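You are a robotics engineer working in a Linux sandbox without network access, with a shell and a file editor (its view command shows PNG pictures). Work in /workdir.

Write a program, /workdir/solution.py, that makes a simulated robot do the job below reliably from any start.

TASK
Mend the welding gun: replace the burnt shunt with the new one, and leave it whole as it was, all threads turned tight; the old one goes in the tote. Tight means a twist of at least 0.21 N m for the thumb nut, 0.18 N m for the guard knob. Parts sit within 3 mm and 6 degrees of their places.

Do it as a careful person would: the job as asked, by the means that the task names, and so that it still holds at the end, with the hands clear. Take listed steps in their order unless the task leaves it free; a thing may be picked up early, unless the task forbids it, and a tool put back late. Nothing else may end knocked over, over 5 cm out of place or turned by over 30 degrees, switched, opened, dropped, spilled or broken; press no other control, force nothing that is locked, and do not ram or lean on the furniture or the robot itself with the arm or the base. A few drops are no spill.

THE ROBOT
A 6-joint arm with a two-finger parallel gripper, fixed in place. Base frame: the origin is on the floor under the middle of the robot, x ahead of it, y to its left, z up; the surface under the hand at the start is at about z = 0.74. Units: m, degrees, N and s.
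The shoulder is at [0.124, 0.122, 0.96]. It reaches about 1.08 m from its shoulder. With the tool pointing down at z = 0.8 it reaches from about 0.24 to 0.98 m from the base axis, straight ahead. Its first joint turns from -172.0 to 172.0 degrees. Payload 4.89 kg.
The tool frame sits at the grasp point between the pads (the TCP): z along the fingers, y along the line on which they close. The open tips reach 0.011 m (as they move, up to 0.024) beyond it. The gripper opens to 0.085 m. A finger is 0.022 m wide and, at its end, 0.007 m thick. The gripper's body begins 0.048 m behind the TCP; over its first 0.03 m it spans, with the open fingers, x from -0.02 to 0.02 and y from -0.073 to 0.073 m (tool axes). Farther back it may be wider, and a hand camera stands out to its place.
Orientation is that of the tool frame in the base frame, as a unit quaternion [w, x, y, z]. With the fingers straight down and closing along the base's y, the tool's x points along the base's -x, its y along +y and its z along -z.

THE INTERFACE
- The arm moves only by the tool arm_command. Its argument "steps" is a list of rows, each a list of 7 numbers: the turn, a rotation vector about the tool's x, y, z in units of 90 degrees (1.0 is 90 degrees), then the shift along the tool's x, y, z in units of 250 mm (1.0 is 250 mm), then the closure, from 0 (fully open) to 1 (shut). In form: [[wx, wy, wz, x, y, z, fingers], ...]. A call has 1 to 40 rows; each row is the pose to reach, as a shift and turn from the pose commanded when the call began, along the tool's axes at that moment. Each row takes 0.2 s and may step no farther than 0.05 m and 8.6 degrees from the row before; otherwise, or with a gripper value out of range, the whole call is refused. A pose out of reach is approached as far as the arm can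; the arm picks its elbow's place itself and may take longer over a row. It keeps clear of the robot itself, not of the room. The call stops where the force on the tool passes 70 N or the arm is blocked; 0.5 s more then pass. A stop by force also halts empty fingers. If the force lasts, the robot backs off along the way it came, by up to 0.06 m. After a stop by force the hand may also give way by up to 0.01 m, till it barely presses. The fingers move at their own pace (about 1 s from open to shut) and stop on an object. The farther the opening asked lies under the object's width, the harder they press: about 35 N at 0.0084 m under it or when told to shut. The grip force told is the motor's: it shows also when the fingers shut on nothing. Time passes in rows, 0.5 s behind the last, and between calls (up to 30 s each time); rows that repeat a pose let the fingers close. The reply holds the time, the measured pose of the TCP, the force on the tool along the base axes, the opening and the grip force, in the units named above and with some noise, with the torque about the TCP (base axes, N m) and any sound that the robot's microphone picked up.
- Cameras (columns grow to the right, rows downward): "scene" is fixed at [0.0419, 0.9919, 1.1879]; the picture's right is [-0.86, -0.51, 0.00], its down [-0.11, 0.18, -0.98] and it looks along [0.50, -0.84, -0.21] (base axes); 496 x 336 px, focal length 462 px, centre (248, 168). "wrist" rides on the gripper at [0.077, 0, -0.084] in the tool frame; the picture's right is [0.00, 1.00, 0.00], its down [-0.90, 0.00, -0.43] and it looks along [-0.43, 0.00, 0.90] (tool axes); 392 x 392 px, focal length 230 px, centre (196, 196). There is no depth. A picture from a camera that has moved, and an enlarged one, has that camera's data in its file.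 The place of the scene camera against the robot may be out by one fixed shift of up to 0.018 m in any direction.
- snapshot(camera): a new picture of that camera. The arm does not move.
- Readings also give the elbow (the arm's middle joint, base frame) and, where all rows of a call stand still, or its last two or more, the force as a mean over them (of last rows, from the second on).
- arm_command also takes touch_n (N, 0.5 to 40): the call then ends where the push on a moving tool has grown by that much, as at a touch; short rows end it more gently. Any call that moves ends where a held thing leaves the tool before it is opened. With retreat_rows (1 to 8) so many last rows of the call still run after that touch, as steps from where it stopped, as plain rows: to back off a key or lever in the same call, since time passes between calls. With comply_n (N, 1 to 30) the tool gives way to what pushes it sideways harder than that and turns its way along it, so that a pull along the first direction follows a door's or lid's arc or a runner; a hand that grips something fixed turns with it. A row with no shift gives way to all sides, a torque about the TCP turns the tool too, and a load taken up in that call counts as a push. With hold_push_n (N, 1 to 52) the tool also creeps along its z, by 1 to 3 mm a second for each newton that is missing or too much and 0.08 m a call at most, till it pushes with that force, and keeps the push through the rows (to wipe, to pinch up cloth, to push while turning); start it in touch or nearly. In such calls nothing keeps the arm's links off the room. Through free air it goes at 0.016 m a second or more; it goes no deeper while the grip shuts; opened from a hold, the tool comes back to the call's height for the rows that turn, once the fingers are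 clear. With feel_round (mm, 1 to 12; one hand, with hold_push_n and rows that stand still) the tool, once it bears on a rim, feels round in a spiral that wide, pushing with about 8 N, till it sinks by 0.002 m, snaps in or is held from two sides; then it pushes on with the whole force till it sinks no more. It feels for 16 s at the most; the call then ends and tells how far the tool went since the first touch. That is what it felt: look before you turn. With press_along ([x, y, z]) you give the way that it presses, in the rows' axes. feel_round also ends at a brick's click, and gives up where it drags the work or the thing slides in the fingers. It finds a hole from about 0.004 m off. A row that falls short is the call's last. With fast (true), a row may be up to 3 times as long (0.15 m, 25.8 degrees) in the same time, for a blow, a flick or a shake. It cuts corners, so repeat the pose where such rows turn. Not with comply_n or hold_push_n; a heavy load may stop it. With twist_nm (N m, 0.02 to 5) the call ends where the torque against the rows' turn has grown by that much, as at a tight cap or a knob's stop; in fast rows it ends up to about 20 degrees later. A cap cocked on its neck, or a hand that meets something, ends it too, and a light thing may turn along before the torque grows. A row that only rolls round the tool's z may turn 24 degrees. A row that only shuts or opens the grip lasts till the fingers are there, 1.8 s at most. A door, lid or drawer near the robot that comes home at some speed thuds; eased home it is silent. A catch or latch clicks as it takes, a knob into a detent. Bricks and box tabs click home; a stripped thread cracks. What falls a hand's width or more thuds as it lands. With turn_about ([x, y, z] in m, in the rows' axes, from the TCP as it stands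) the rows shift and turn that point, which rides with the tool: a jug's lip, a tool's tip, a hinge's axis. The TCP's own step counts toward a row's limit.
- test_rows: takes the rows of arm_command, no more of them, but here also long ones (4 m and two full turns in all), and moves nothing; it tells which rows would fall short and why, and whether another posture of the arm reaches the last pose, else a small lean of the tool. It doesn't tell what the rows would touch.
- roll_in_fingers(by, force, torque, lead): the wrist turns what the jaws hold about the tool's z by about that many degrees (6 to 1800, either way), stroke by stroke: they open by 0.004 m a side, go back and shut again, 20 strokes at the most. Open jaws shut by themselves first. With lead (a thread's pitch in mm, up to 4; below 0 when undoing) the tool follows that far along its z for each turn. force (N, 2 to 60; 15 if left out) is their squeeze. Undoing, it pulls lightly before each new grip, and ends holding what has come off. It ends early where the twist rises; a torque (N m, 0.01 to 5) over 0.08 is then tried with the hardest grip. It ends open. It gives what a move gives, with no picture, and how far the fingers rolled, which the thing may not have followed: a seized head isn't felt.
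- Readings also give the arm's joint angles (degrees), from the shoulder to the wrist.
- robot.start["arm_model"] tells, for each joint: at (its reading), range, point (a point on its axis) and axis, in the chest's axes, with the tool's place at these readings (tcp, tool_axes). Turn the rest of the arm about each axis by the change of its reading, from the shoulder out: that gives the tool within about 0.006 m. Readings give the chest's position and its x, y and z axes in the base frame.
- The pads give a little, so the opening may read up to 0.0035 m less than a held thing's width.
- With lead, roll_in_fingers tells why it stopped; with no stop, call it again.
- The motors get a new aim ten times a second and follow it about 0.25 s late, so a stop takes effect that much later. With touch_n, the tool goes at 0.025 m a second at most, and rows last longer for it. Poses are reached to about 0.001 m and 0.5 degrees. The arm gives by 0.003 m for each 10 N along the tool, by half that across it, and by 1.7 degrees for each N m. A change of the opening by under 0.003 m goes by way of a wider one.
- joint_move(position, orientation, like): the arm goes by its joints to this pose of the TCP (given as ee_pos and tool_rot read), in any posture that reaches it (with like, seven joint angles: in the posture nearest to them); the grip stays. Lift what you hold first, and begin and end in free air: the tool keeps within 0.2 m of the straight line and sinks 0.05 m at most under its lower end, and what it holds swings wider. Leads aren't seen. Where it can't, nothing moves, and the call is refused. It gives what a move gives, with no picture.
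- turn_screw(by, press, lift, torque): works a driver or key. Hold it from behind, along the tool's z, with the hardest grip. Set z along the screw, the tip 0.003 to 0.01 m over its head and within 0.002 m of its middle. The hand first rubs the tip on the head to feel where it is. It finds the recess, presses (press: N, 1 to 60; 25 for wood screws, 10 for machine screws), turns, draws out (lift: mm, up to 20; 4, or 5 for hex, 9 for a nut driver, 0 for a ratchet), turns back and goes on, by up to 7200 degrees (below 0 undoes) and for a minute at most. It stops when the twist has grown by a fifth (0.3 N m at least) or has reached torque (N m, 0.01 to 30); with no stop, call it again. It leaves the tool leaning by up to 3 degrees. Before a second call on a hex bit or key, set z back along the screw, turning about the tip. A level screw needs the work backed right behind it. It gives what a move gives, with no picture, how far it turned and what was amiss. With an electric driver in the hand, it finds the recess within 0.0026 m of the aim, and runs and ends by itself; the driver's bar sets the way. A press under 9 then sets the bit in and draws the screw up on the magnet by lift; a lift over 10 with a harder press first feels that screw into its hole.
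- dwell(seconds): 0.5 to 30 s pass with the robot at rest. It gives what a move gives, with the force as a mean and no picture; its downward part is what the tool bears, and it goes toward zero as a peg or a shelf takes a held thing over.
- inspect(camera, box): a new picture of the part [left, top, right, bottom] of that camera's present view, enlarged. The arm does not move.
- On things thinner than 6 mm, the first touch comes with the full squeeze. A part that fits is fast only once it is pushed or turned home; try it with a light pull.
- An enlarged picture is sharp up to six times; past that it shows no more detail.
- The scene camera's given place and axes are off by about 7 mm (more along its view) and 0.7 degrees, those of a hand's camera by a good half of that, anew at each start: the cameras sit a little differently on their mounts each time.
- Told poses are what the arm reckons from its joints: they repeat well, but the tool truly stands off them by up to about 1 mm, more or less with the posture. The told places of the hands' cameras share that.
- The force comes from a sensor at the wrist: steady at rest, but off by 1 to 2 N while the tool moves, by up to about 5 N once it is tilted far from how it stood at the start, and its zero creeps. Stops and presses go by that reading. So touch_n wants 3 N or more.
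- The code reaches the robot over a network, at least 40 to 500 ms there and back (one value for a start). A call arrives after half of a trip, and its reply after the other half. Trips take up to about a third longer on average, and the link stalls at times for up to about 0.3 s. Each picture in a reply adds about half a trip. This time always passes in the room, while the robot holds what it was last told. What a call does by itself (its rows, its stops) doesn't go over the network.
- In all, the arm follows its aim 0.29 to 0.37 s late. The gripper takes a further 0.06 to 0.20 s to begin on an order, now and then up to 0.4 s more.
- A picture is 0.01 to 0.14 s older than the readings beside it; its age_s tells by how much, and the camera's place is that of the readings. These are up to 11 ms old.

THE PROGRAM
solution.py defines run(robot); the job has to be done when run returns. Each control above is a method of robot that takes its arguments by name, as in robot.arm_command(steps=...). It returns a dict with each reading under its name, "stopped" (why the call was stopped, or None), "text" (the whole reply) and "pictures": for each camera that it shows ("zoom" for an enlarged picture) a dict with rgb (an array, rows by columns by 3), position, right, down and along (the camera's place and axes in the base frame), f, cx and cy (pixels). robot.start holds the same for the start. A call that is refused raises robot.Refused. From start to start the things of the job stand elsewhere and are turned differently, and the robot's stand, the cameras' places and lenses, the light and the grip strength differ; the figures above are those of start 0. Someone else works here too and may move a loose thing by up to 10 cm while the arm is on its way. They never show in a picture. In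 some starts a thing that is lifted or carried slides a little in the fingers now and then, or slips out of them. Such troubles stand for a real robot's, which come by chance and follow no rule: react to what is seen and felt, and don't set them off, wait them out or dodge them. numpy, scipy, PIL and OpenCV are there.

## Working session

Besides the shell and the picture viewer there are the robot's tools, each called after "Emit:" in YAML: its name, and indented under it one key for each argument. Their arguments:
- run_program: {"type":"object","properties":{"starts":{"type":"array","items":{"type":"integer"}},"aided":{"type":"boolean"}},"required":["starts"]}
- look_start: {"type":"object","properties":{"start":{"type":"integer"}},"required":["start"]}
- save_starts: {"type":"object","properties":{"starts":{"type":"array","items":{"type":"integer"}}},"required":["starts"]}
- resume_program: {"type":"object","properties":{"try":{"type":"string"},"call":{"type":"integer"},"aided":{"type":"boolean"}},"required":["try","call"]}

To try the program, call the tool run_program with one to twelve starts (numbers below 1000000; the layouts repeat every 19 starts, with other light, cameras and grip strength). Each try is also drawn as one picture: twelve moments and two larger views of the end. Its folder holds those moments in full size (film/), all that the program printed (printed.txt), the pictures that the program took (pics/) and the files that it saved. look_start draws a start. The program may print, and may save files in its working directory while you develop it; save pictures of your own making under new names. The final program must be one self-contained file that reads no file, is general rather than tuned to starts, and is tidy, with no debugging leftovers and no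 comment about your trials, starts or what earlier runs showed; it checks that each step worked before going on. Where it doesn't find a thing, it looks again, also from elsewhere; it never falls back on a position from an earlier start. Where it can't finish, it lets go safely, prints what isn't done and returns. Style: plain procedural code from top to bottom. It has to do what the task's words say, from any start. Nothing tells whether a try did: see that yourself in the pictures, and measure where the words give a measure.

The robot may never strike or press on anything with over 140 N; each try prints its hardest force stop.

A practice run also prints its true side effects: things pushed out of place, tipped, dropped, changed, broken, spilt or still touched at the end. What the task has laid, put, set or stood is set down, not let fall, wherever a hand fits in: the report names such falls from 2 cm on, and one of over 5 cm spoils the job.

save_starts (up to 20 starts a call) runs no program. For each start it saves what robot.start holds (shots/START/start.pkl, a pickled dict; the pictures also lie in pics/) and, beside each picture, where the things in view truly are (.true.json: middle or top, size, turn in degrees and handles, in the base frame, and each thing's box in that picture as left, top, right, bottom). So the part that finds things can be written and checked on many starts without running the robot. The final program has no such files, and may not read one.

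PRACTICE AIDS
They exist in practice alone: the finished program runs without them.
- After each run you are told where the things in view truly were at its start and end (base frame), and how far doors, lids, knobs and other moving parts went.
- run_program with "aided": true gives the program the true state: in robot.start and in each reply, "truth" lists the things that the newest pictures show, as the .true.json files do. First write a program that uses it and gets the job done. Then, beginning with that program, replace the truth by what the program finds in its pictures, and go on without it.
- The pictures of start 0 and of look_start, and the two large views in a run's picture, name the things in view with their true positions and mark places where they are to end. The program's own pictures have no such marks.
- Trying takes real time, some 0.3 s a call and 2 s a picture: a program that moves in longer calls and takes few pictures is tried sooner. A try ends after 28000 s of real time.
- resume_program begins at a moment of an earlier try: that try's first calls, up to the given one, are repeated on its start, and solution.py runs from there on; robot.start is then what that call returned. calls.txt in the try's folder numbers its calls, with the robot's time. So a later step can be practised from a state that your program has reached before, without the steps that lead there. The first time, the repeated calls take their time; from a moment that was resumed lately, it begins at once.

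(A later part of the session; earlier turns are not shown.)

```bash
cd /workdir/dev; sed -n 520,1010p main.py
```

```text
                  f=picture["f"], centre=np.array([picture["cx"], picture["cy"]]) - 0.5)


def project(view, points, camera=None):
    local = apply(inv(view.camera if camera is None else camera), points)
    return view.centre + view.f * local[..., :2] / np.maximum(local[..., 2:], 1e-3)


def sample(image, pixels):
    x, y = np.moveaxis(np.clip(pixels, -1e4, 1e4).astype(np.float32), -1, 0)
    return cv2.remap(image, x, y, cv2.INTER_LINEAR)


def hide(view, points):
    hull = cv2.convexHull(np.clip(project(view, points), -1e4, 1e4).astype(np.int32))
    cv2.fillConvexPoly(view.seen, hull, 0.0)


def hand_view(picture, tool, opening):
    """A view from the wrist camera, with the hand masked out."""
    view = make_view(picture)
    view.camera = view.told @ now.camera_error
    half, tip = opening / 2, FINGER_REACH - 2.4 * max(0.0, opening - 0.012) ** 2
    finger = lattice((-0.012, 0.012), (half, half + 0.012), (tip, tip - 0.04))
    knuckle = np.vstack([lattice((-0.012, 0.012), (half + 0.002, half + 0.038), tip - 0.041),
                         lattice(0.012, (0.4 * half, 0.09), -0.06)])
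    palm = lattice((-0.02, 0.02), (0, 0.02), (-0.048, -0.08))
    for points in (finger, knuckle, palm):
        for side in (1, -1):
            hide(view, apply(tool, points * [1, side, 1]))
    return view


def look(wanted=None, at=None, radius=0.0):
    """A new wrist view, enlarged round the point `at` if one is given; a held part is masked unless it is wanted."""
    if at is None:
        picture = now.robot.snapshot(camera="wrist")["pictures"]["wrist"]
    else:
        camera = now.tool @ now.mount @ now.camera_error
        size = now.lens.image.shape[0]
        half = min(size / 2, now.lens.f * radius / apply(inv(camera), at)[2])
        middle = np.clip(project(now.lens, at, camera), half, size - half)
        box = [int(value) for value in (*(middle - half), *(middle + half))]
        picture = now.robot.inspect(camera="wrist", box=box)["pictures"]["zoom"]
    now.tool = make_view(picture).told @ inv(now.mount)
    view = hand_view(picture, now.tool, now.reading["opening"])
    if now.held is not None and now.held is not wanted:
        hide(view, apply(now.tool @ now.hold, corners(now.held.kind)))
    return view


def trace(view, kind, place, reach):
    """Search across the outline, up to reach pixels, for the picture's edges.

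    Gives the model points that met one, the pixels and normals there, and how many points are in view.
    """
    xy, outward, wall = kind.edges[:, :2], kind.edges[:, 2:4], kind.edges[:, 4]
    facing = ((apply(inv(place), view.camera[:3, 3])[:2] - xy) * outward).sum(1) > 0
    points = np.column_stack([xy, kind.top - wall * facing])
    pixels = project(view, apply(place, points))
    along = project(view, apply(place, points + 1e-4 * np.column_stack([-outward[:, 1], outward[:, 0], 0 * wall])))
    normals = unit(along - pixels)[:, ::-1] * [1, -1]
    offsets = np.arange(-reach - 1, reach + 1.01, 0.25)
    lines = pixels[:, None] + offsets[:, None] * normals[:, None]
    profile = sample(cv2.GaussianBlur(view.image, (0, 0), 0.7), lines)
    slope, offsets = norm(profile[:, 4:] - profile[:, :-4], axis=2), offsets[2:-2]
    crests = slope * (slope >= maximum_filter1d(slope, 9, axis=1))
    crests[:, [0, -1]] = 0.0
    peak = np.argmax(crests / (crests + 20) * np.exp(-(offsets / reach) ** 2), axis=1)
    strength = crests[np.arange(len(peak)), peak]
    weights = np.clip(slope - 0.6 * strength[:, None], 0, None) * (abs(offsets - offsets[peak, None]) < 1.8)
    found = pixels + normals * ((weights @ offsets) / (weights.sum(1) + 1e-9))[:, None]
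    visible = sample(view.seen, lines[:, len(offsets) // 2 - 4:len(offsets) // 2 + 9]).min(1) > 0.99
    good = visible & (strength > 4)
    return points[good], found[good], normals[good], visible.sum()


def misfit(view, place, traced, camera=None):
    points, found, normals, _ = traced
    return ((project(view, apply(place, points), camera) - found) * normals).sum(1)


def pixels_per_metre(view, place):
    return view.f / max(apply(inv(view.camera), place[:3, 3])[2], 0.03)


def refine(view, kind, place, free):
    """Fit the outline to the picture; also give the shares of it that lie on edges and that are in view.

    A part lying level may shift and yaw; a free one may also rise and tilt.
    """
    spread = np.array([0.01, 0.01, 0.01, 0.1, 0.1, 0.1])
    loose = np.array([True, True, free, free, free, not kind.is_round])
    scale = pixels_per_metre(view, place)
    tolerance = max(0.8, 0.0004 * scale)
    face = raised(np.eye(4), kind.top)

    def moved(values):
        change = np.zeros(6)
        change[loose] = values * spread[loose]
        return place @ face @ nudge(change) @ inv(face)

    values = np.zeros(loose.sum())
    for reach in np.linspace(max(3.0, 2.0 * kind.cells[1] * scale), 2 * tolerance, 4):
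        traced = trace(view, kind, moved(values), reach)
        if len(traced[0]) < 0.25 * len(kind.edges):
            return place, 0.0, 0.0
        values = least_squares(lambda v: np.append(misfit(view, moved(v), traced), v), values,
                               loss="cauchy", f_scale=reach / 4).x
    on_edges = np.sum(abs(misfit(view, moved(values), traced)) < tolerance)
    return moved(values), on_edges / traced[3], traced[3] / len(kind.edges)


def edge_field(image, faint):
    """The edges' directions at full length where they are not faint, and their squared strength.

    The angles are doubled, which makes light-to-dark and dark-to-light alike.
    """
    doubled = (((cv2.Sobel(image, -1, 1, 0) + 1j * cv2.Sobel(image, -1, 0, 1)) / 8) ** 2).sum(-1)
    return doubled / (abs(doubled) + faint ** 2), abs(doubled)


def candidates(view, kind, near, radius, swing):
    """The likeliest level places within radius and swing (degrees) of `near`, by outline and colour."""
    cell = float(np.clip(1.5 / pixels_per_metre(view, near), *kind.cells))
    margin = int(norm(kind.size[:2]) / 2 / cell) + 2
    span = int(radius / cell)
    axis = np.arange(-span - margin, span + margin + 1) * cell
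    level = pose(*near[:3, 3], heading(near))
    pixels = project(view, apply(level, lattice(axis, axis, kind.top))).reshape(len(axis), len(axis), 2)
    blur = max(0.5, 0.5 * cell * pixels_per_metre(view, near))
    flat = sample(cv2.GaussianBlur(view.image, (0, 0), blur), pixels)
    seen = cv2.erode(sample(view.seen, pixels), np.ones((5, 5))) > 0.99
    edges, strength = edge_field(flat, 1 + 0.025 * flat.mean(-1))
    even_colour = kind.colour(flat) / (1 + strength / kind.grain ** 2)
    features = np.dstack([edges.real, edges.imag, even_colour]).astype(np.float32)
    features[~seen] = 0.0

    yaws = [0] if kind.is_round else np.arange(-swing, swing + 1, 2.5)
    best = np.full((2 * span + 1, 2 * span + 1), -1.0)
    best_yaw = np.zeros_like(best)
    for yaw in yaws:
        turn = np.exp(1j * np.radians(yaw))
        normal = (kind.edges[:, 2:4] @ [1, 1j] * turn) ** 2
        template = np.zeros((2 * margin + 1, 2 * margin + 1, 3), np.float32)
        for channel, (points, weight) in enumerate([(kind.edges, 0.7 * normal.real), (kind.edges, 0.7 * normal.imag),
                                                    (kind.face, 0.3)]):
            spots = points[:, :2] @ [1, 1j] * turn / cell + margin * (1 + 1j)
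            np.add.at(template, (np.rint(spots.imag).astype(int), np.rint(spots.real).astype(int), channel),
                      weight / len(points))
        score = cv2.matchTemplate(features, template, cv2.TM_CCORR)
        best_yaw[score > best] = yaw
        best = np.maximum(best, score)

    places = []
    for _ in range(8 if kind.is_round and radius > 0.1 else 4):
        _, score, _, (column, row) = cv2.minMaxLoc(best)
        if score > (0.4 if kind.is_round else 0.3):
            places.append((score, level @ pose((column - span) * cell, (row - span) * cell, 0,
                                               best_yaw[row, column])))
        cv2.circle(best, (column, row), 5 if kind.is_round else 10, -1.0, -1)
    return places


def is_another(part, place):
    """Whether another small part is known to be at this place."""
    gaps = [middle_of(part.kind, place) - middle_of(other.kind, other.place) for other in now.parts.values()
            if part.kind.is_round and other.kind.is_round and other is not part]
    return any(norm(gap[:2]) < 0.02 and abs(gap[2]) < 0.009 for gap in gaps)


def find(view, part, near, radius, swing=90, lifts=(0.0,)):
    """The part's place in this view, or None. With several lifts to try, its height and tilt are measured too.

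    The less sure its whereabouts are, the better the picture has to fit.
    """
    kind = part.kind
    found = [candidate for lift in lifts for candidate in candidates(view, kind, raised(near, lift), radius, swing)]
    best, best_merit = None, np.interp(radius, (0.012, 0.2), (1.1 if part.on_gun else 1.2, 1.5))
    if part.lost and now.held is not part:
        best_merit = 1.5
    for score, guess in sorted(found, key=lambda candidate: -candidate[0])[:6]:
        place, support, in_view = refine(view, kind, guess, len(lifts) > 1)
        if in_view < (0.55 if kind.is_round else 0.4) or part.lost and is_another(part, place):
            continue
        if min(1.0, score / in_view) + support > best_merit:
            best, best_merit = place, min(1.0, score / in_view) + support
    return best


def look_closely(part, near, radius, lifts=(0.0,)):
    """Find a part that is expected within radius of a place close under the hand."""
    top = apply(near, (0, 0, part.kind.top)) if part.kind.is_round else None
    return find(look(part, top, radius + 0.022), part, near, radius, 20, lifts)


def level_place(part, guess):
    """Look down on a guessed place; give the part's own if it lies about level there, else None."""
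    kind, bench = part.kind, now.gun[2, 3]
    stand_over(apply(pose(*guess[:3, 3], now.work_yaw), (-0.05, 0, 0)), 0.22)
    place = look_closely(part, guess, 0.025, (-0.012, -0.006, 0.0, 0.006, 0.012))
    if place is None or tilt(place) > (10 if kind.is_round else 15) or place[2, 3] < bench - 0.005:
        return None
    if tilt(place) > 6 and not kind.is_round:
        return place
    levels = bench + np.array([0.0] + [box[4] for box in FIXTURES + SEATED_SHUNT])
    level = levels[np.argmin(abs(levels - place[2, 3]))]
    return pose(*place[:2, 3], level if abs(level - place[2, 3]) < 0.004 else place[2, 3], heading(place))


def distinct(guesses, known=()):
    """The guesses that repeat neither an earlier nor a known one."""
    kept = []
    for guess in guesses:
        if all(norm((guess - other)[:3, 3]) > 0.012 for other in (*known, *kept)):
            kept.append(guess)
    return kept


def seek(part):
    """Look for a thing that stands level: from above where it was last seen, then from higher up and round about."""
    kind, last, checked = part.kind, part.place, []
    near = pose(*last[:2, 3], now.gun[2, 3], now.work_yaw)
    for dx, dy, height in [(0, 0, 0.21), (0, 0, 0.32), (-0.12, 0.15, 0.3), (-0.12, -0.15, 0.3),
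                           (0.1, -0.2, 0.32), (0.1, 0.2, 0.32), (-0.2, 0, 0.3)]:
        stand_over(near[:3, 3] + now.gun[:3, :2] @ (dx, dy), height)
        view = look()
        if kind.is_round:               # too small to be told from afar, so the likeliest spots get a close look
            found = [one for level in distinct([near, last]) for one in candidates(view, kind, level, 1.2 * height, 0)]
            guesses = [guess for _, guess in sorted(found, key=lambda one: -one[0]) if not is_another(part, guess)]
            guesses = distinct(guesses, checked)[:3]
            checked += guesses
            place = first(level_place(part, guess) for guess in guesses)
        else:
            place = find(view, part, near, 1.2 * height)
        if place is not None:
            part.place, part.lost = place, False
            return True
    return False


def overview(ends):
    """Four views from high above, in a zigzag along the way between two points."""
    middle = pose(*ends.mean(0)[:2], now.gun[2, 3], now.work_yaw)
    half = 0.1 + abs(apply(inv(middle), ends[0])[1])
    views = []
    for x, y in zip((-0.05, 0.03, -0.05, 0.03), np.linspace(-half, half, 4)):
        travel(middle @ pointing_down(x, y, 0.35, 0))
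        views.append(look())
    return views


def picture_way(part, place, destination):
    """Picture the way that a part is about to go, so as to see where it ends up should it fall."""
    open_for(part)
    ends = np.array([place[:3, 3], destination[:3, 3]])
    return Record(ends=ends, place=place, views=overview(ends))


def evidence(part, old, new):
    """How much each pixel of the new view, unlike the old, seems to show the part: from 0 to 1."""
    rows, columns = np.indices(new.seen.shape)
    rays = np.dstack([(np.dstack([columns, rows]) - new.centre) / new.f, np.ones(rows.shape)])
    pixels = project(old, apply(new.camera, 0.42 * rays))
    was = sample(old.image, pixels)
    new.seen *= sample(old.seen, pixels) > 0.99
    present = new.image * np.median(was[new.seen > 0] / (new.image[new.seen > 0] + 1))
    low, high = cv2.erode(was, np.ones((3, 3))), cv2.dilate(was, np.ones((3, 3)))
    surely, or_shadow = (np.maximum(present - high, shade * low - present).max(-1) for shade in (0.75, 1.0))
    changed = np.float32(0.75 * np.clip(surely / 20 - 0.25, 0, 1) + 0.25 * np.clip(or_shadow / 25 - 0.2, 0, 1))
    outline = project(new, apply(part.memory.place, corners(part.kind) * [1.1, 1.1, 1]))
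    cv2.fillConvexPoly(changed, cv2.convexHull(outline.astype(np.int32)), float(not part.kind.is_round))
    return changed * new.seen * (part.kind.is_round or part.kind.tint(new.image))


def likely_points(part, views, maps):
    """The points, likeliest first, on which the evidence of the views agrees."""
    axis, heights = np.arange(-0.4, 0.4, 0.003), np.arange(0.005, 0.15, 0.005)
    grid = (lattice(axis, axis, heights) + [*part.memory.ends.mean(0)[:2], now.gun[2, 3]]).reshape(len(axis), -1, 3)
    blur = 4 if part.kind.is_round else 12
    score = sum(np.sqrt(sample(cv2.GaussianBlur(shown, (0, 0), blur), project(view, grid)))
                for view, shown in zip(views, maps))
    points = []
    while score.max() > 1.0 and len(points) < 3:
        points.append(grid[np.unravel_index(np.argmax(score), score.shape)])
        score[norm(grid[..., :2] - points[-1][:2], axis=-1) < 0.03] = 0.0
    return points


def best_pose(kind, merit, bounds):
    """Search the bounds on a part's middle and its three angles; give the greatest merit and the pose that has it."""
    def cost(values):
        return -merit(values[:3].T, Rotation.from_euler("xyz", values[3:].T, degrees=True).as_matrix())

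    best = min((differential_evolution(cost, bounds, popsize=30, maxiter=150, tol=0.001, seed=seed, polish=False,
                                       vectorized=True, updating="deferred") for seed in range(6)),
               key=lambda result: result.fun)
    turn = Rotation.from_euler("xyz", best.x[3:], degrees=True).as_rotvec()
    return -best.fun, nudge([*best.x[:3], *turn]) @ pose(z=-kind.size[2] / 2)


def fit_silhouettes(kind, views, maps, point):
    """The pose, any way up, in which a big part's shape covers the most of its silhouettes and the least beside."""
    fields = []
    for view, shown in zip(views, maps):
        mask = cv2.morphologyEx(np.uint8(shown > 0.4), cv2.MORPH_OPEN, np.ones((2, 2)), anchor=(0, 0))
        outside = cv2.distanceTransform(1 - mask, cv2.DIST_L2, 3)
        fields.append(view.seen * (1.7 / (outside + 1) - 0.7))

    def merit(middles, turns):
        points = middles[:, None] + (kind.skin[:, :3] - [0, 0, kind.size[2] / 2]) @ turns.transpose(0, 2, 1)
        covered = 0.0
        for view, field in zip(views, fields):
            areas = abs(unit(view.camera[:3, 3] - point) @ turns @ kind.skin[:, 3:].T)
            covered += (areas * sample(field, project(view, points))).sum(1)
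        return covered - np.clip(now.gun[2, 3] - points[..., 2].min(1), 0, None)

    heights = now.gun[2, 3] + np.array([0.01, 0.16])
    bounds = [*np.add.outer(point[:2], (-0.07, 0.07)), heights, (-180, 180), (-60, 60), (-20, 200)]
    return best_pose(kind, merit, bounds)[1]


def drum_outlines(kind, view, middles, axes):
    """For many poses of a round part: the pixels along each drum's near rim, its sides and its far rim."""
    angles = np.radians([*np.linspace(90, 450, 25), 90, 90, *np.linspace(90, -90, 13), -90, -90, -90])[:, None]
    depths = np.array([*[1] * 25, 1 / 3, -1 / 3, *[-1] * 13, -1 / 3, 1 / 3, 1])[:, None]
    middles, axes = middles[:, None], axes[:, None]
    sight = view.camera[:3, 3] - middles
    side = unit(np.cross(axes, sight))
    ring = np.cos(angles) * np.cross(side, axes) + np.sin(angles) * side
    depths = depths * np.sign((sight * axes).sum(-1, keepdims=True))
    return [project(view, middles + radius * ring + (bottom + top - kind.top + (top - bottom) * depths) / 2 * axes)
            for radius, bottom, top in kind.drums]


def fit_drums(kind, views, point):
    """The merit and the pose, any way up, in which a round part best follows the edges and colours of close views."""
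    fields = []
    for view in views:
        millimetre = pixels_per_metre(view, pose(*point)) / 1000
        image = cv2.GaussianBlur(view.image, (0, 0), 0.25 * millimetre)
        edges = edge_field(image, (6 + 0.08 * image.mean(-1)) / millimetre)[0]
        field = np.dstack([edges.real, edges.imag, kind.tint(image)]) * view.seen[..., None]
        fields.append(cv2.GaussianBlur(field.astype(np.float32), (0, 0), 0.4 * millimetre))

    def merit(middles, turns):
        support = length = colour = 0.0
        for view, field in zip(views, fields):
            lines = drum_outlines(kind, view, middles, turns[:, :, 2])
            centre = (lines[0].min(1, keepdims=True) + lines[0].max(1, keepdims=True)) / 2
            inside = np.hstack([centre + share * (lines[0] - centre) for share in (0.5, 0.85)])
            colour += sample(field, inside)[..., 2].mean(1) / len(views)
            for line in lines:
                steps = np.diff(line, axis=1) @ [1, 1j]
                edges = sample(field, (line[:, 1:] + line[:, :-1]) / 2) @ [1, -1j, 0]
                support -= (edges * steps ** 2 / (abs(steps) + 1e-9)).real.sum(1)
                length += abs(steps).sum(1)
        return support / length + 0.6 * colour

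    heights = np.maximum(point[2] + np.array([-0.02, 0.02]), now.gun[2, 3] + kind.top / 2 + np.array([-0.002, 0.012]))
    bounds = [*np.add.outer(point[:2], (-0.022, 0.022)), heights, (0, 90 if kind.two_faced else 180), (0, 0),
              (-230, 230)]
    return best_pose(kind, merit, bounds)


def examine(part, guess):
    """Look closely at a guessed place from three sides; give the merit and the pose of the round part's best fit."""
    point, views = middle_of(part.kind, guess), []
    for aside in (-0.11, 0.0, 0.11):
        stand_over(apply(pose(*point, now.work_yaw), (-0.05, aside, 0)), 0.22)
        views.append(look(part, point, 0.045))
    return fit_drums(part.kind, views, point)


def locate(part):
    """The pose, any way up, of a part that has gone astray; None if it is not found."""
    kind = part.kind
    open_for(part)
    views = overview(part.memory.ends)
    maps = [evidence(part, old, new) for old, new in zip(part.memory.views, views)]
    points = likely_points(part, views, maps)
    if points and not kind.is_round:
        lying = fit_silhouettes(kind, views, maps, points[0])
        return first([level_place(part, level_at(kind, middle_of(kind, lying), heading(lying))), lying])
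    earlier = [level_at(kind, middle_of(kind, place), heading(place)) for place in (part.place, part.memory.place)]
    guesses = distinct([level_at(kind, point, now.work_yaw) for point in points] + earlier)
    place = first(level_place(part, guess) for guess in guesses)
    if place is None and kind.is_round:
        fits = [fit for fit in (examine(part, guess) for guess in guesses) if not is_another(part, fit[1])]
        return max([(0.95, None), *fits], key=lambda fit: fit[0])[1]
    return place


# ---------------------------------------------------------------- finding the gun

def gun_from_scene():
    """Where the fixed camera sees the most yellow at the guard's height, within the arm's reach."""
    view = make_view(now.robot.snapshot(camera="scene")["pictures"]["scene"])
    axis = np.arange(-0.9, 0.9, 0.005)
    grid = lattice(axis, axis, BENCH_Z + 0.11).reshape(len(axis), len(axis), 3)
    rgb = sample(view.image, project(view, grid))
    yellow = is_yellow(rgb) * (rgb[..., 1] - rgb[..., 2])
    yellow = cv2.GaussianBlur(yellow * (abs(norm(grid[..., :2], axis=2) - 0.65) < 0.25), (0, 0), 8)
    return grid[np.unravel_index(np.argmax(yellow), yellow.shape)][:2]


def find_gun():
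    """Find the guard with the wrist camera; the teal transformer tells which way round the gun stands."""
    guard = now.parts["guard"]
    x, y = gun_from_scene()
    ahead = np.degrees(np.arctan2(*now.robot.start["ee_pos"][1::-1]))
    stations = [(np.hypot(x, y) - 0.03, np.degrees(np.arctan2(y, x)))]
    stations += [(0.6, ahead + side) for side in (0, 30, -30, 60, -60)]
    for distance, bearing in stations:
        go(pose(yaw=bearing) @ pointing_down(distance, 0, BENCH_Z + 0.36, 180))
        view = look()
        place = find(view, guard, pose(*now.tool[:2, 3], BENCH_Z + guard.offset[2]), 0.3, lifts=(-0.004, 0.004))
        if place is not None:
            place = pose(*place[:2, 3], BENCH_Z + guard.offset[2], heading(place))

            def teal(gun):
                top = lattice(np.linspace(0.03, 0.11, 9), np.linspace(0.07, 0.16, 9), SHELF[2])
                return np.mean(sample(view.image, project(view, apply(gun, top))[None]) @ [-1, 2, -1])

            set_gun(max((place @ pose(z=-guard.offset[2], yaw=turn) for turn in (0, 180)), key=teal))
            return
    raise Setback("the gun is nowhere to be seen")


def set_gun(gun):
    now.gun = gun
    now.work_yaw = min((heading(gun), heading(gun) + 180),
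                       key=lambda yaw: abs(wrist_angle(pointing_down(*gun[:3, 3], yaw))))
    for part in now.parts.values():
        part.seat = pose(*apply(gun, part.offset), now.work_yaw)
        if part.on_gun:
            part.place = part.seat


def feel_height():
    """Touch the guard's top to learn the true height of the work."""
    set_opening(0.008)
    top = now.parts["guard"].offset[2] + GUARD.top
    touch = pointing_down(*apply(now.gun, (-0.045, 0, top + FINGER_REACH)), now.work_yaw)
    travel(raised(touch, 0.035))
    if not lower(raised(touch, -0.03)):
        raise Setback("the guard was not felt")
    set_gun(raised(now.gun, now.tool[2, 3] - touch[2, 3]))
    rise()
    set_opening(FULL_OPENING)


def calibrate():
    """Fit the wrist camera's error and the gun's place to the guard's outline in views from all round."""
    guard = now.parts["guard"]
    views, mounts = [], []
    for station in [(0, 0, 0.23, -90), (0, 0, 0.23, 90), (0, 0, 0.23, 0), (0, 0, 0.185, 0),
                    (0.1, 0.25, 0.38, 0), (0.1, -0.25, 0.38, 0)]:
        travel(pose(*now.gun[:3, 3], now.work_yaw) @ pointing_down(*station))
        tool = now.tool
        views.append(look())
        mounts.append(inv(tool) @ views[-1].told)
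    now.mount[:3, 3] = np.mean(mounts, axis=0)[:3, 3]
    now.mount[:3, :3] = Rotation.from_matrix(np.array(mounts)[:, :3, :3]).mean().as_matrix()

    def unpack(values):
        return now.camera_error @ nudge(values[:6] / 1000), pose(values[6] / 1000, values[7] / 1000, 0, values[8] / 10)

    def misfits(values):
        error, change = unpack(values)
        return np.concatenate([misfit(view, guard.seat @ change, edges, view.told @ error)
                               for view, edges in zip(views, traced)])

    values = np.zeros(9)
    for reach in (16, 10, 6, 3, 2, 2):
        error, change = unpack(values)
        for view in views:
            view.camera = view.told @ error
        traced = [trace(view, GUARD, guard.seat @ change, reach) for view in views]
        values = least_squares(misfits, values, loss="cauchy", f_scale=reach / 6).x
    if np.sum(abs(misfits(values)) < 0.8) < 0.5 * len(views) * len(GUARD.edges):
        raise Setback("the guard's outline does not fit the pictures")
    now.camera_error, change = unpack(values)
    set_gun(guard.seat @ change @ inv(guard.seat) @ now.gun)
    return views[-2:]


def survey():
    """Find the gun, the new shunt and the tote."""
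    find_gun()
    feel_height()
```

```bash
cd /workdir/dev; sed -n 1010,1470p main.py
```

```text
    feel_height()
    views = calibrate()
    for part, side in ((now.parts["tote"], -0.3), (now.parts["new shunt"], 0.3)):
        found = [find(view, part, now.gun, 0.55) for view in views]
        found = [place for place in found if place is not None]
        part.place = found[0] if found else now.gun @ pose(y=side)
        if not found and not seek(part):
            raise Setback(f"the {part.name} is nowhere to be seen")


# ---------------------------------------------------------------- taking and setting down

def shut_on(part):
    """Grip the part; a nut or washer by its flats, since its corners give a poor hold."""
    kind = part.kind
    for remaining in reversed(range(3)):
        set_opening(kind.shut_to)
        width = now.reading["opening"]
        fits = abs(width - kind.width) < 0.005
        if fits and (width < kind.flats or not remaining):
            return
        set_opening(open_width(kind))
        if not fits:
            raise Setback(f"the fingers shut to {1000 * width:.0f} mm, which is not the {part.name}")
        roll(15 if now.reading["joint angles"][6] > -100 else -15, 0.0)


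def take_hold(part, hold):
    now.held, now.hold, now.grip, part.on_gun = part, hold, now.reading["opening"], False


def comes_free(part):
    """Try to lift the held part off its stud; where it is fast, ease back and let go."""
    start = now.tool
    if not move(raised(start, part.kind.pin + 0.004), step=0.002, touch_n=6 if part.kind.pitch else 15):
        return True
    move(start)
    leave_on_gun(part)
    return False


def leave_on_gun(part):
    release()
    part.on_gun, part.place = True, raised(part.seat, part.gap)


def release():
    part, now.held = now.held, None
    part.place = pose(*(now.tool @ now.hold)[:3, 3], heading(now.tool @ now.hold))
    set_opening(open_width(part.kind))


def hover_height(kind):
    """How far above the grasp the fingertips are clear of the part."""
    return kind.size[2] + FINGER_REACH - kind.hold[2, 3] + 0.008


STANCES = np.array([pointing_down(0, 0, 0, 0) @ turned(about_x=slope) @ turned(about_y=lean)
                    for slope, lean in product(range(-24, 25, 8), range(-60, 61, 4))])
SIDEWAYS = (*range(60, 121, 15), *range(240, 301, 15))      # yaws in which the wrist leans clear of gun and robot


def most_upright(kind, hold, width):
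    """The hand's best stance for setting down a part that is held askew.

    Gives how awkward it is (in degrees), and the hold on a level place just under part and fingers.
    """
    ups = STANCES[:, 2, :3]
    tips, body, foot = ((points @ ups.T).min(0) for points in
                        (finger_tips(width), hand_body(width), apply(hold, kind.skin[:, :3])))
    upright = abs(ups @ hold[:3, 2]) if kind.two_faced else ups @ hold[:3, 2]
    left, lean = np.degrees(np.arccos(np.clip([upright, -ups[:, 2]], -1, 1)))
    on_end = (abs(ups @ hold[:3, 0]) > 0.7) & (not kind.is_round)
    left[left > np.where(on_end, 65, 125)] = 180        # it would fall back on its head
    awkward = (np.maximum(left, 10) + 0.25 * lean + 1000 * np.maximum(foot - tips, 0)
               + 360 * (body < np.minimum(tips, foot) + 0.006))
    best = np.argmin(awkward)
    under = pose(*middle_of(kind, STANCES[best] @ hold)[:2], min(tips[best], foot[best]))
    return awkward[best], inv(STANCES[best]) @ under


def askew_grasps(part, lying):
    """The ways to grip the part as it lies: merit, tool pose, the pose to come from, and the opening."""
    kind = part.kind
    floor = apply(lying, kind.skin[:, :3])[:, 2].min()
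    for (middle, line, width), side in product(kind.handles, (1, -1)):
        x, y, rise = side * lying[:3, :3] @ line
        straight = (pointing_down(*apply(lying, middle), np.degrees(np.arctan2(y, x)) + 90)
                    @ turned(about_x=-np.degrees(np.arcsin(np.clip(rise, -0.5, 0.5)))))
        for lean, shift in product((-28, -14, 0, 15, 30, 45, 60), (-0.007, 0.0, 0.007)):
            tool = straight @ turned(about_y=lean) @ pose(shift, 0, -0.012)
            tool = raised(tool, max(0.0, floor + 0.003 - apply(tool, finger_tips(width))[:, 2].min()))
            hold = inv(tool) @ lying
            x, y, z = apply(hold, kind.skin[:, :3]).T
            palm = (z + 0.03 + 0.5 * np.clip(abs(x) - 0.02, 0, 0.06)).min()
            fingers = np.max([abs(x) - 0.016, width / 2 + 0.005 - abs(y), z - 0.022], axis=0).min()
            beside, _, beyond = apply(hold, middle)
            drawbacks = (1.3e-4 * most_upright(kind, hold, width)[0] + 4e-7 * lean ** 2 - 3 * min(palm, fingers, 0.0)
                         + 0.3 * abs(beside) + max(0.0, beyond - 0.015) + 0.023 * kind.weight * abs(middle[0])
                         + 0.2 * max(0.0, abs(rise) - 0.6))
            above = pose(*-0.06 * straight[:3, 2]) @ tool
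            yield ease(part, lying, tool, width + 0.018) - drawbacks, tool, above, width + 0.018


def fetch(part, lying):
    """Grip a part that lies askew and set it on the open bench as upright as the hand can; tell whether it came."""
    kind, spot = part.kind, free_spot(part)
    memory = picture_way(part, lying, spot)
    _, grasp, above, opening = max(askew_grasps(part, lying), key=lambda option: option[0])
    now.blocked.append(grasp)           # should this fail, the hand will come another way
    set_opening(opening)
    travel(above)
    if lower(grasp):
        move(pose(*0.002 * unit((above - grasp)[:3, 3])) @ now.tool)
    start = now.tool
    if norm((start - grasp)[:3, 3]) < 0.014:
        set_opening(0.0)
    if 0.003 < now.reading["opening"] < opening - 0.005:
        take_hold(part, inv(start) @ lying)
        span = norm(apply(now.hold, kind.skin[:, :3]), axis=1).max()        # it may swing down this far
        if not move(raised(start, now.gun[2, 3] + CARRY_HEIGHT + span - start[2, 3]), step=0.004, touch_n=15):
            now.blocked.pop()
            part.memory, now.hold = memory, most_upright(kind, now.hold, now.grip)[1]
            set_down(part, spot, span / 2, SIDEWAYS)
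            return True
        move(start, step=0.004, touch_n=15)
        now.held = None
    set_opening(opening)
    move(above, step=0.005)
    return False


def is_on_stud(part, place):
    return apart(place, part.seat) < 0.004 and tilt(place) < 10 and -0.004 < (place - part.seat)[2, 3] < part.kind.pin


def is_at_hand(part, place):
    """Whether the part stands level here, with room for the usual grasp."""
    kind = part.kind
    if place[2, 2] < 0.99999 or not kind.is_round and place[2, 3] > now.gun[2, 3] + 0.006:
        return False
    return ease(part, place, hand_pose(part, place, kind.hold), open_width(kind)) > -0.008


def recover(part):
    """Find a part that has gone astray, and see to it that it stands level where the hand can take it."""
    for _ in range(4):
        lying = locate(part)
        part.on_gun = lying is not None and lying[2, 2] > 0 and is_on_stud(part, lying)
        if part.on_gun or lying is not None and is_at_hand(part, lying):
            part.place, part.lost = pose(*lying[:3, 3], heading(lying)), False
            return
        if lying is None or not fetch(part, lying):
            if seek(part):
                return
            break
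    raise Setback(f"the {part.name} is not found standing level")


def approach(part, just_seen=False):
    """Bring the open fingers just above the part and measure where it is; give the pose of the grasp."""
    kind = part.kind
    open_for(part)
    for _ in range(TRIES):
        hover = raised(hand_pose(part, part.place, kind.hold), hover_height(kind))
        travel(hover)
        place = look_closely(part, part.place, 0.012 if kind.is_round or part.on_gun else 0.1)
        if place is None and not just_seen:
            part.lost = True
            just_seen = not part.on_gun and seek(part)
            if just_seen:
                continue
            now.blocked.append(hover)
            raise Setback(f"the {part.name} is not where it was")
        part.place = part.place if place is None else place
        grasp = hand_pose(part, part.place, kind.hold)
        if apart(grasp, hover) < 0.015 and abs(wrap(heading(grasp) - heading(hover))) < 20:
            go(raised(grasp, hover_height(kind)))
            return grasp
    raise Setback(f"the {part.name} does not stay in one place")


def reach_down(part, grasp):
    if lower(grasp) and now.tool[2, 3] > grasp[2, 3] + 0.002:
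        now.blocked.append(now.tool)
        raise Setback(f"the fingers met something beside the {part.name}")


def new_grip(axis, wrist):
    """Turn the open hand by whole facets to about this wrist angle, with the TCP at the place `axis`."""
    roll(FACET * round((now.reading["joint angles"][6] - wrist) / FACET), axis[2, 3] - now.tool[2, 3])
    if apart(now.tool, axis) > 0.0008 or tilt(now.tool) > 0.8:
        move(pointing_down(*axis[:3, 3], heading(now.tool)))


def stroke(part, direction):
    """One swing of the wrist on a thread, upward (1) or downward (-1); tell whether the twist stopped it."""
    kind = part.kind
    new_grip(raised(part.seat @ inv(kind.hold), part.gap), direction * SWING)
    shut_on(part)
    turn = now.reading["joint angles"][6] + direction * SWING
    part.gap = min(part.gap + kind.pitch * turn / 360, kind.thread)
    part.place = raised(part.seat, part.gap)
    return roll(turn, kind.pitch * turn / 360, twist_nm=0.3 if direction < 0 else 2.0)


def unscrew(part):
    """Undo it stroke by stroke; near the thread's end, try after each whether it comes away."""
    kind = part.kind
    for _ in range(15):
        stroke(part, 1)
        if part.gap < kind.thread - kind.pitch / 2:
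            set_opening(open_width(kind))
            continue
        take_hold(part, kind.hold)
        if comes_free(part):
            return
    raise Setback(f"the {part.name} does not come off its thread")


def record_stud(part):
    """A nut or the knob shows exactly where its stud is, and so where the parts under it belong."""
    for other in now.parts.values():
        if other.kind.is_round and other.offset[:2] == part.offset[:2]:
            other.seat = pose(*part.place[:2, 3], other.seat[2, 3], now.work_yaw)
    front, rear = (now.parts[name].seat[:3, 3] for name in ("front nut", "rear nut"))
    yaw = np.degrees(np.arctan2(*(rear - front)[1::-1]))
    shunt = now.parts["new shunt"]
    shunt.seat = pose(*(front + rear)[:2] / 2, shunt.seat[2, 3], yaw)


def take(part, destination):
    """Get the part into the hand and clear of its stud."""
    if now.held is part:
        return
    was_lost = part.lost
    if was_lost:
        recover(part)
    part.memory = picture_way(part, part.place, destination)
    grasp = approach(part, was_lost)
    part.memory.place, on_gun = part.place, part.on_gun
    part.lost = not on_gun              # a grasp that fails may upset a loose part
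    reach_down(part, grasp)
    if on_gun and part.kind.pitch:
        record_stud(part)
        unscrew(part)
    else:
        shut_on(part)
        part.lost = False
        take_hold(part, part.kind.hold)
        if on_gun and not comes_free(part):
            raise Setback(f"the {part.name} sticks on its studs")


def foot_height(place):
    """How far the held part's underside is above this place."""
    return (now.tool @ now.hold)[2, 3] - place[2, 3]


def set_down(part, place, doubt=0.0, turns=None):
    """Lower the held part till it bears, and let go only if that is at about the place's height."""
    goal = hand_pose(part, place, now.hold, turns)
    sag = 0.01 + 0.12 * part.kind.size[0] + doubt       # how much lower it may hang if it has slid
    travel(raised(goal, sag + 0.005))
    if not lower(raised(goal, -0.008 - doubt)) or foot_height(place) > sag:
        now.blocked.append(now.tool)
        raise Setback(f"the {part.name} found no level place to stand")
    release()
    part.place[2, 3] = place[2, 3]


def park(part):
    """Lay the part aside; the rear washer has its shortest way to the transformer's top."""
    spot = pose(*apply(now.gun, SHELF), now.work_yaw)
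    if part.name != "rear washer" or any(apart(spot, tool) < 0.03 for tool in now.blocked):
        spot = free_spot(part)
    take(part, spot)
    set_down(part, spot)
    rise()


def discard(part):
    """Lay the part in the tote, which is looked at again from just above its rim."""
    tote = now.parts["tote"]
    take(part, tote.place)
    now.aside = tote.name
    for _ in range(TRIES):
        travel(raised(hand_pose(part, tote.place, now.hold), TOTE.top + 0.025))
        place = look_closely(tote, tote.place, 0.12)
        if place is None:
            seek(tote)
            continue
        moved, tote.place = apart(place, tote.place), place
        if moved < 0.008:
            set_down(part, raised(place, TOTE_FLOOR))
            rise()
            break
    now.aside = None
    if now.held is part:
        raise Setback("the tote does not stay in one place")
    place = look_closely(part, part.place, 0.03)
    if place is None or apart(place, tote.place) > 0.04:
        raise Setback(f"the {part.name} is not seen in the tote")


# ---------------------------------------------------------------- putting together

def measure_hold(part):
    """See how the part sits in the fingers; where it has not slid, only its sideways place is in doubt."""
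    usual = now.tool @ part.kind.hold
    place = look_closely(part, now.tool @ now.hold, 0.012, (0.002, -0.001, -0.004, -0.007, -0.01))
    if place is None or tilt(place @ inv(usual)) > 8:
        raise Setback(f"the {part.name} does not sit well in the fingers")
    if part.kind.is_round and tilt(place @ inv(usual)) < 3.5 and abs(place[2, 3] - usual[2, 3]) < 0.002:
        level = look_closely(part, usual, 0.012)
        place = place if level is None else level
    now.hold = inv(now.tool) @ place


def slip_on(part):
    """Lower the held part over its stud, as far as its seat or the start of its thread."""
    kind = part.kind
    rest = raised(part.seat, kind.thread if kind.pitch else 0.0)
    margin = 0.002 if kind.pitch else 0.003
    for _ in range(3):
        travel(raised(hand_pose(part, part.seat, now.hold), kind.pin + 0.008 + 0.04 * kind.size[0]))
        measure_hold(part)
        goal = hand_pose(part, rest, now.hold)
        go(raised(goal, part.seat[2, 3] + kind.pin + 0.005 - rest[2, 3]))
        lower(raised(goal, -0.005))
        if foot_height(rest) > margin:
            command([[0] * 6] * 5, hold_push_n=8, feel_round=4)
            if foot_height(rest) > margin:
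                move(raised(now.tool, 0.002))
                lower(raised(now.tool, -foot_height(rest) - 0.005))
        if abs(foot_height(rest)) <= margin:
            return
        go(raised(now.tool, kind.pin + 0.014 - foot_height(part.seat)), step=0.004)
    raise Setback(f"the {part.name} does not go onto its stud")


def start_thread(part):
    """Turn the held part back and then on under a light push, and try it with a light pull."""
    for wrist in (-SWING, SWING):
        axis = pose(*(now.tool @ now.hold)[:3, 3])
        goal = axis @ pose(yaw=now.reading["joint angles"][6] - wrist) @ inv(axis) @ now.tool
        move(goal, pivot=now.hold[:3, 3], hold_push_n=5)
    part.gap = part.kind.thread - part.kind.pitch * 2 * SWING / 360
    if comes_free(part):
        raise Setback(f"the {part.name} did not take on its thread")


def tighten(part):
    """Run it down by quick strokes; the last turns are made by feel, till the twist is reached twice over."""
    kind = part.kind
    seated = part.seat @ inv(kind.hold)
    while part.gap > 1.5 * kind.pitch:
        stopped = stroke(part, -1)
        set_opening(open_width(kind))
        if stopped:
            break
    reached = 0
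    for _ in range(12):
        new_grip(raised(seated, min(part.gap, kind.pitch) / 2), 0)
        reading = note(now.robot.roll_in_fingers(by=720, force=20, torque=kind.torque, lead=1000 * kind.pitch))
        set_opening(open_width(kind))
        reached = reached + 1 if "rose to the torque" in reading["text"] else 0
        if reached == 2:
            part.gap = 0.0
            return
    raise Setback(f"the {part.name} does not get tight")


def is_seated(part, place):
    return place is not None and norm((place - part.seat)[:3, 3]) < 0.003 and tilt(place) < 5


def check_seat(part):
    """Look whether the part sits where it belongs; if it does not seem to, look once more from higher up."""
    kind = part.kind
    go(raised(now.tool, hover_height(kind)))
    travel(raised(hand_pose(part, part.seat, kind.hold), hover_height(kind)))
    part.place = part.seat
    if not (is_seated(part, look_closely(part, part.seat, 0.006, (0.0, 0.003)))
            or is_seated(part, level_place(part, part.seat))):
        part.lost = True
        raise Setback(f"the {part.name} is not seen on its seat")


def fit(part):
    kind = part.kind
    if now.held is part:
        park(part)
    if part.lost or not part.on_gun:
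        take(part, part.seat)
        slip_on(part)
        if kind.pitch:
            start_thread(part)
        else:
            leave_on_gun(part)
    elif kind.pitch:
        reach_down(part, approach(part))
    if kind.pitch:
        tighten(part)
    check_seat(part)


# ---------------------------------------------------------------- the job

def persist(action, *arguments):
    """Carry out one step, beginning anew from above after a setback."""
    for attempt in range(TRIES):
        try:
            if attempt and now.gun is not None:
                rise()
            return action(*arguments)
        except Setback as why:
            if attempt == TRIES - 1:
                raise
            print(f"Trying again: {why}.")


def withdraw():
    """Set down whatever is held and take the hand up and away from the gun."""
    if now.held is not None:
        persist(park, now.held)
    rise()
    travel(pointing_down(*apply(now.gun, (-0.05, 0, 0.3)), now.work_yaw))


def run(robot):
    start = robot.start
    now.robot, now.closure, now.held, now.gun, now.aside, now.blocked = robot, 0.0, None, None, None, []
    note(start)
    now.shoulder = np.add(start["chest position"], start["arm_model"]["point"][0])
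    now.lens = make_view(start["pictures"]["wrist"])
    now.mount, now.camera_error = inv(now.tool) @ now.lens.told, np.eye(4)
    now.parts = {name: Record(name=name, kind=kind, offset=offset, place=None, gap=0.0, lost=False,
                              on_gun=name not in ("new shunt", "tote"))
                 for name, kind, offset in PARTS}

    fasteners = ["knob", "guard", "front nut", "rear nut", "front washer", "rear washer"]
    steps = [("find the gun, the tote and the new shunt", survey)]
    steps += [(f"take off the {name}", park, now.parts[name]) for name in fasteners]
    steps += [("lay the burnt shunt in the tote", discard, now.parts["burnt shunt"])]
    steps += [(f"fit the {name}", fit, now.parts[name]) for name in ["new shunt", *reversed(fasteners)]]
    try:
        while steps:
            persist(*steps[0][1:])
            print(f"Done: {steps.pop(0)[0]}.")
    except (Setback, robot.Refused) as why:
        print(f"Stopped: {why}. Not done: {'; '.join(step[0] for step in steps)}.")
    try:
        if now.gun is not None:
            withdraw()
    except (Setback, robot.Refused) as why:
        print(f"The hand could not be taken clear: {why}.")
```

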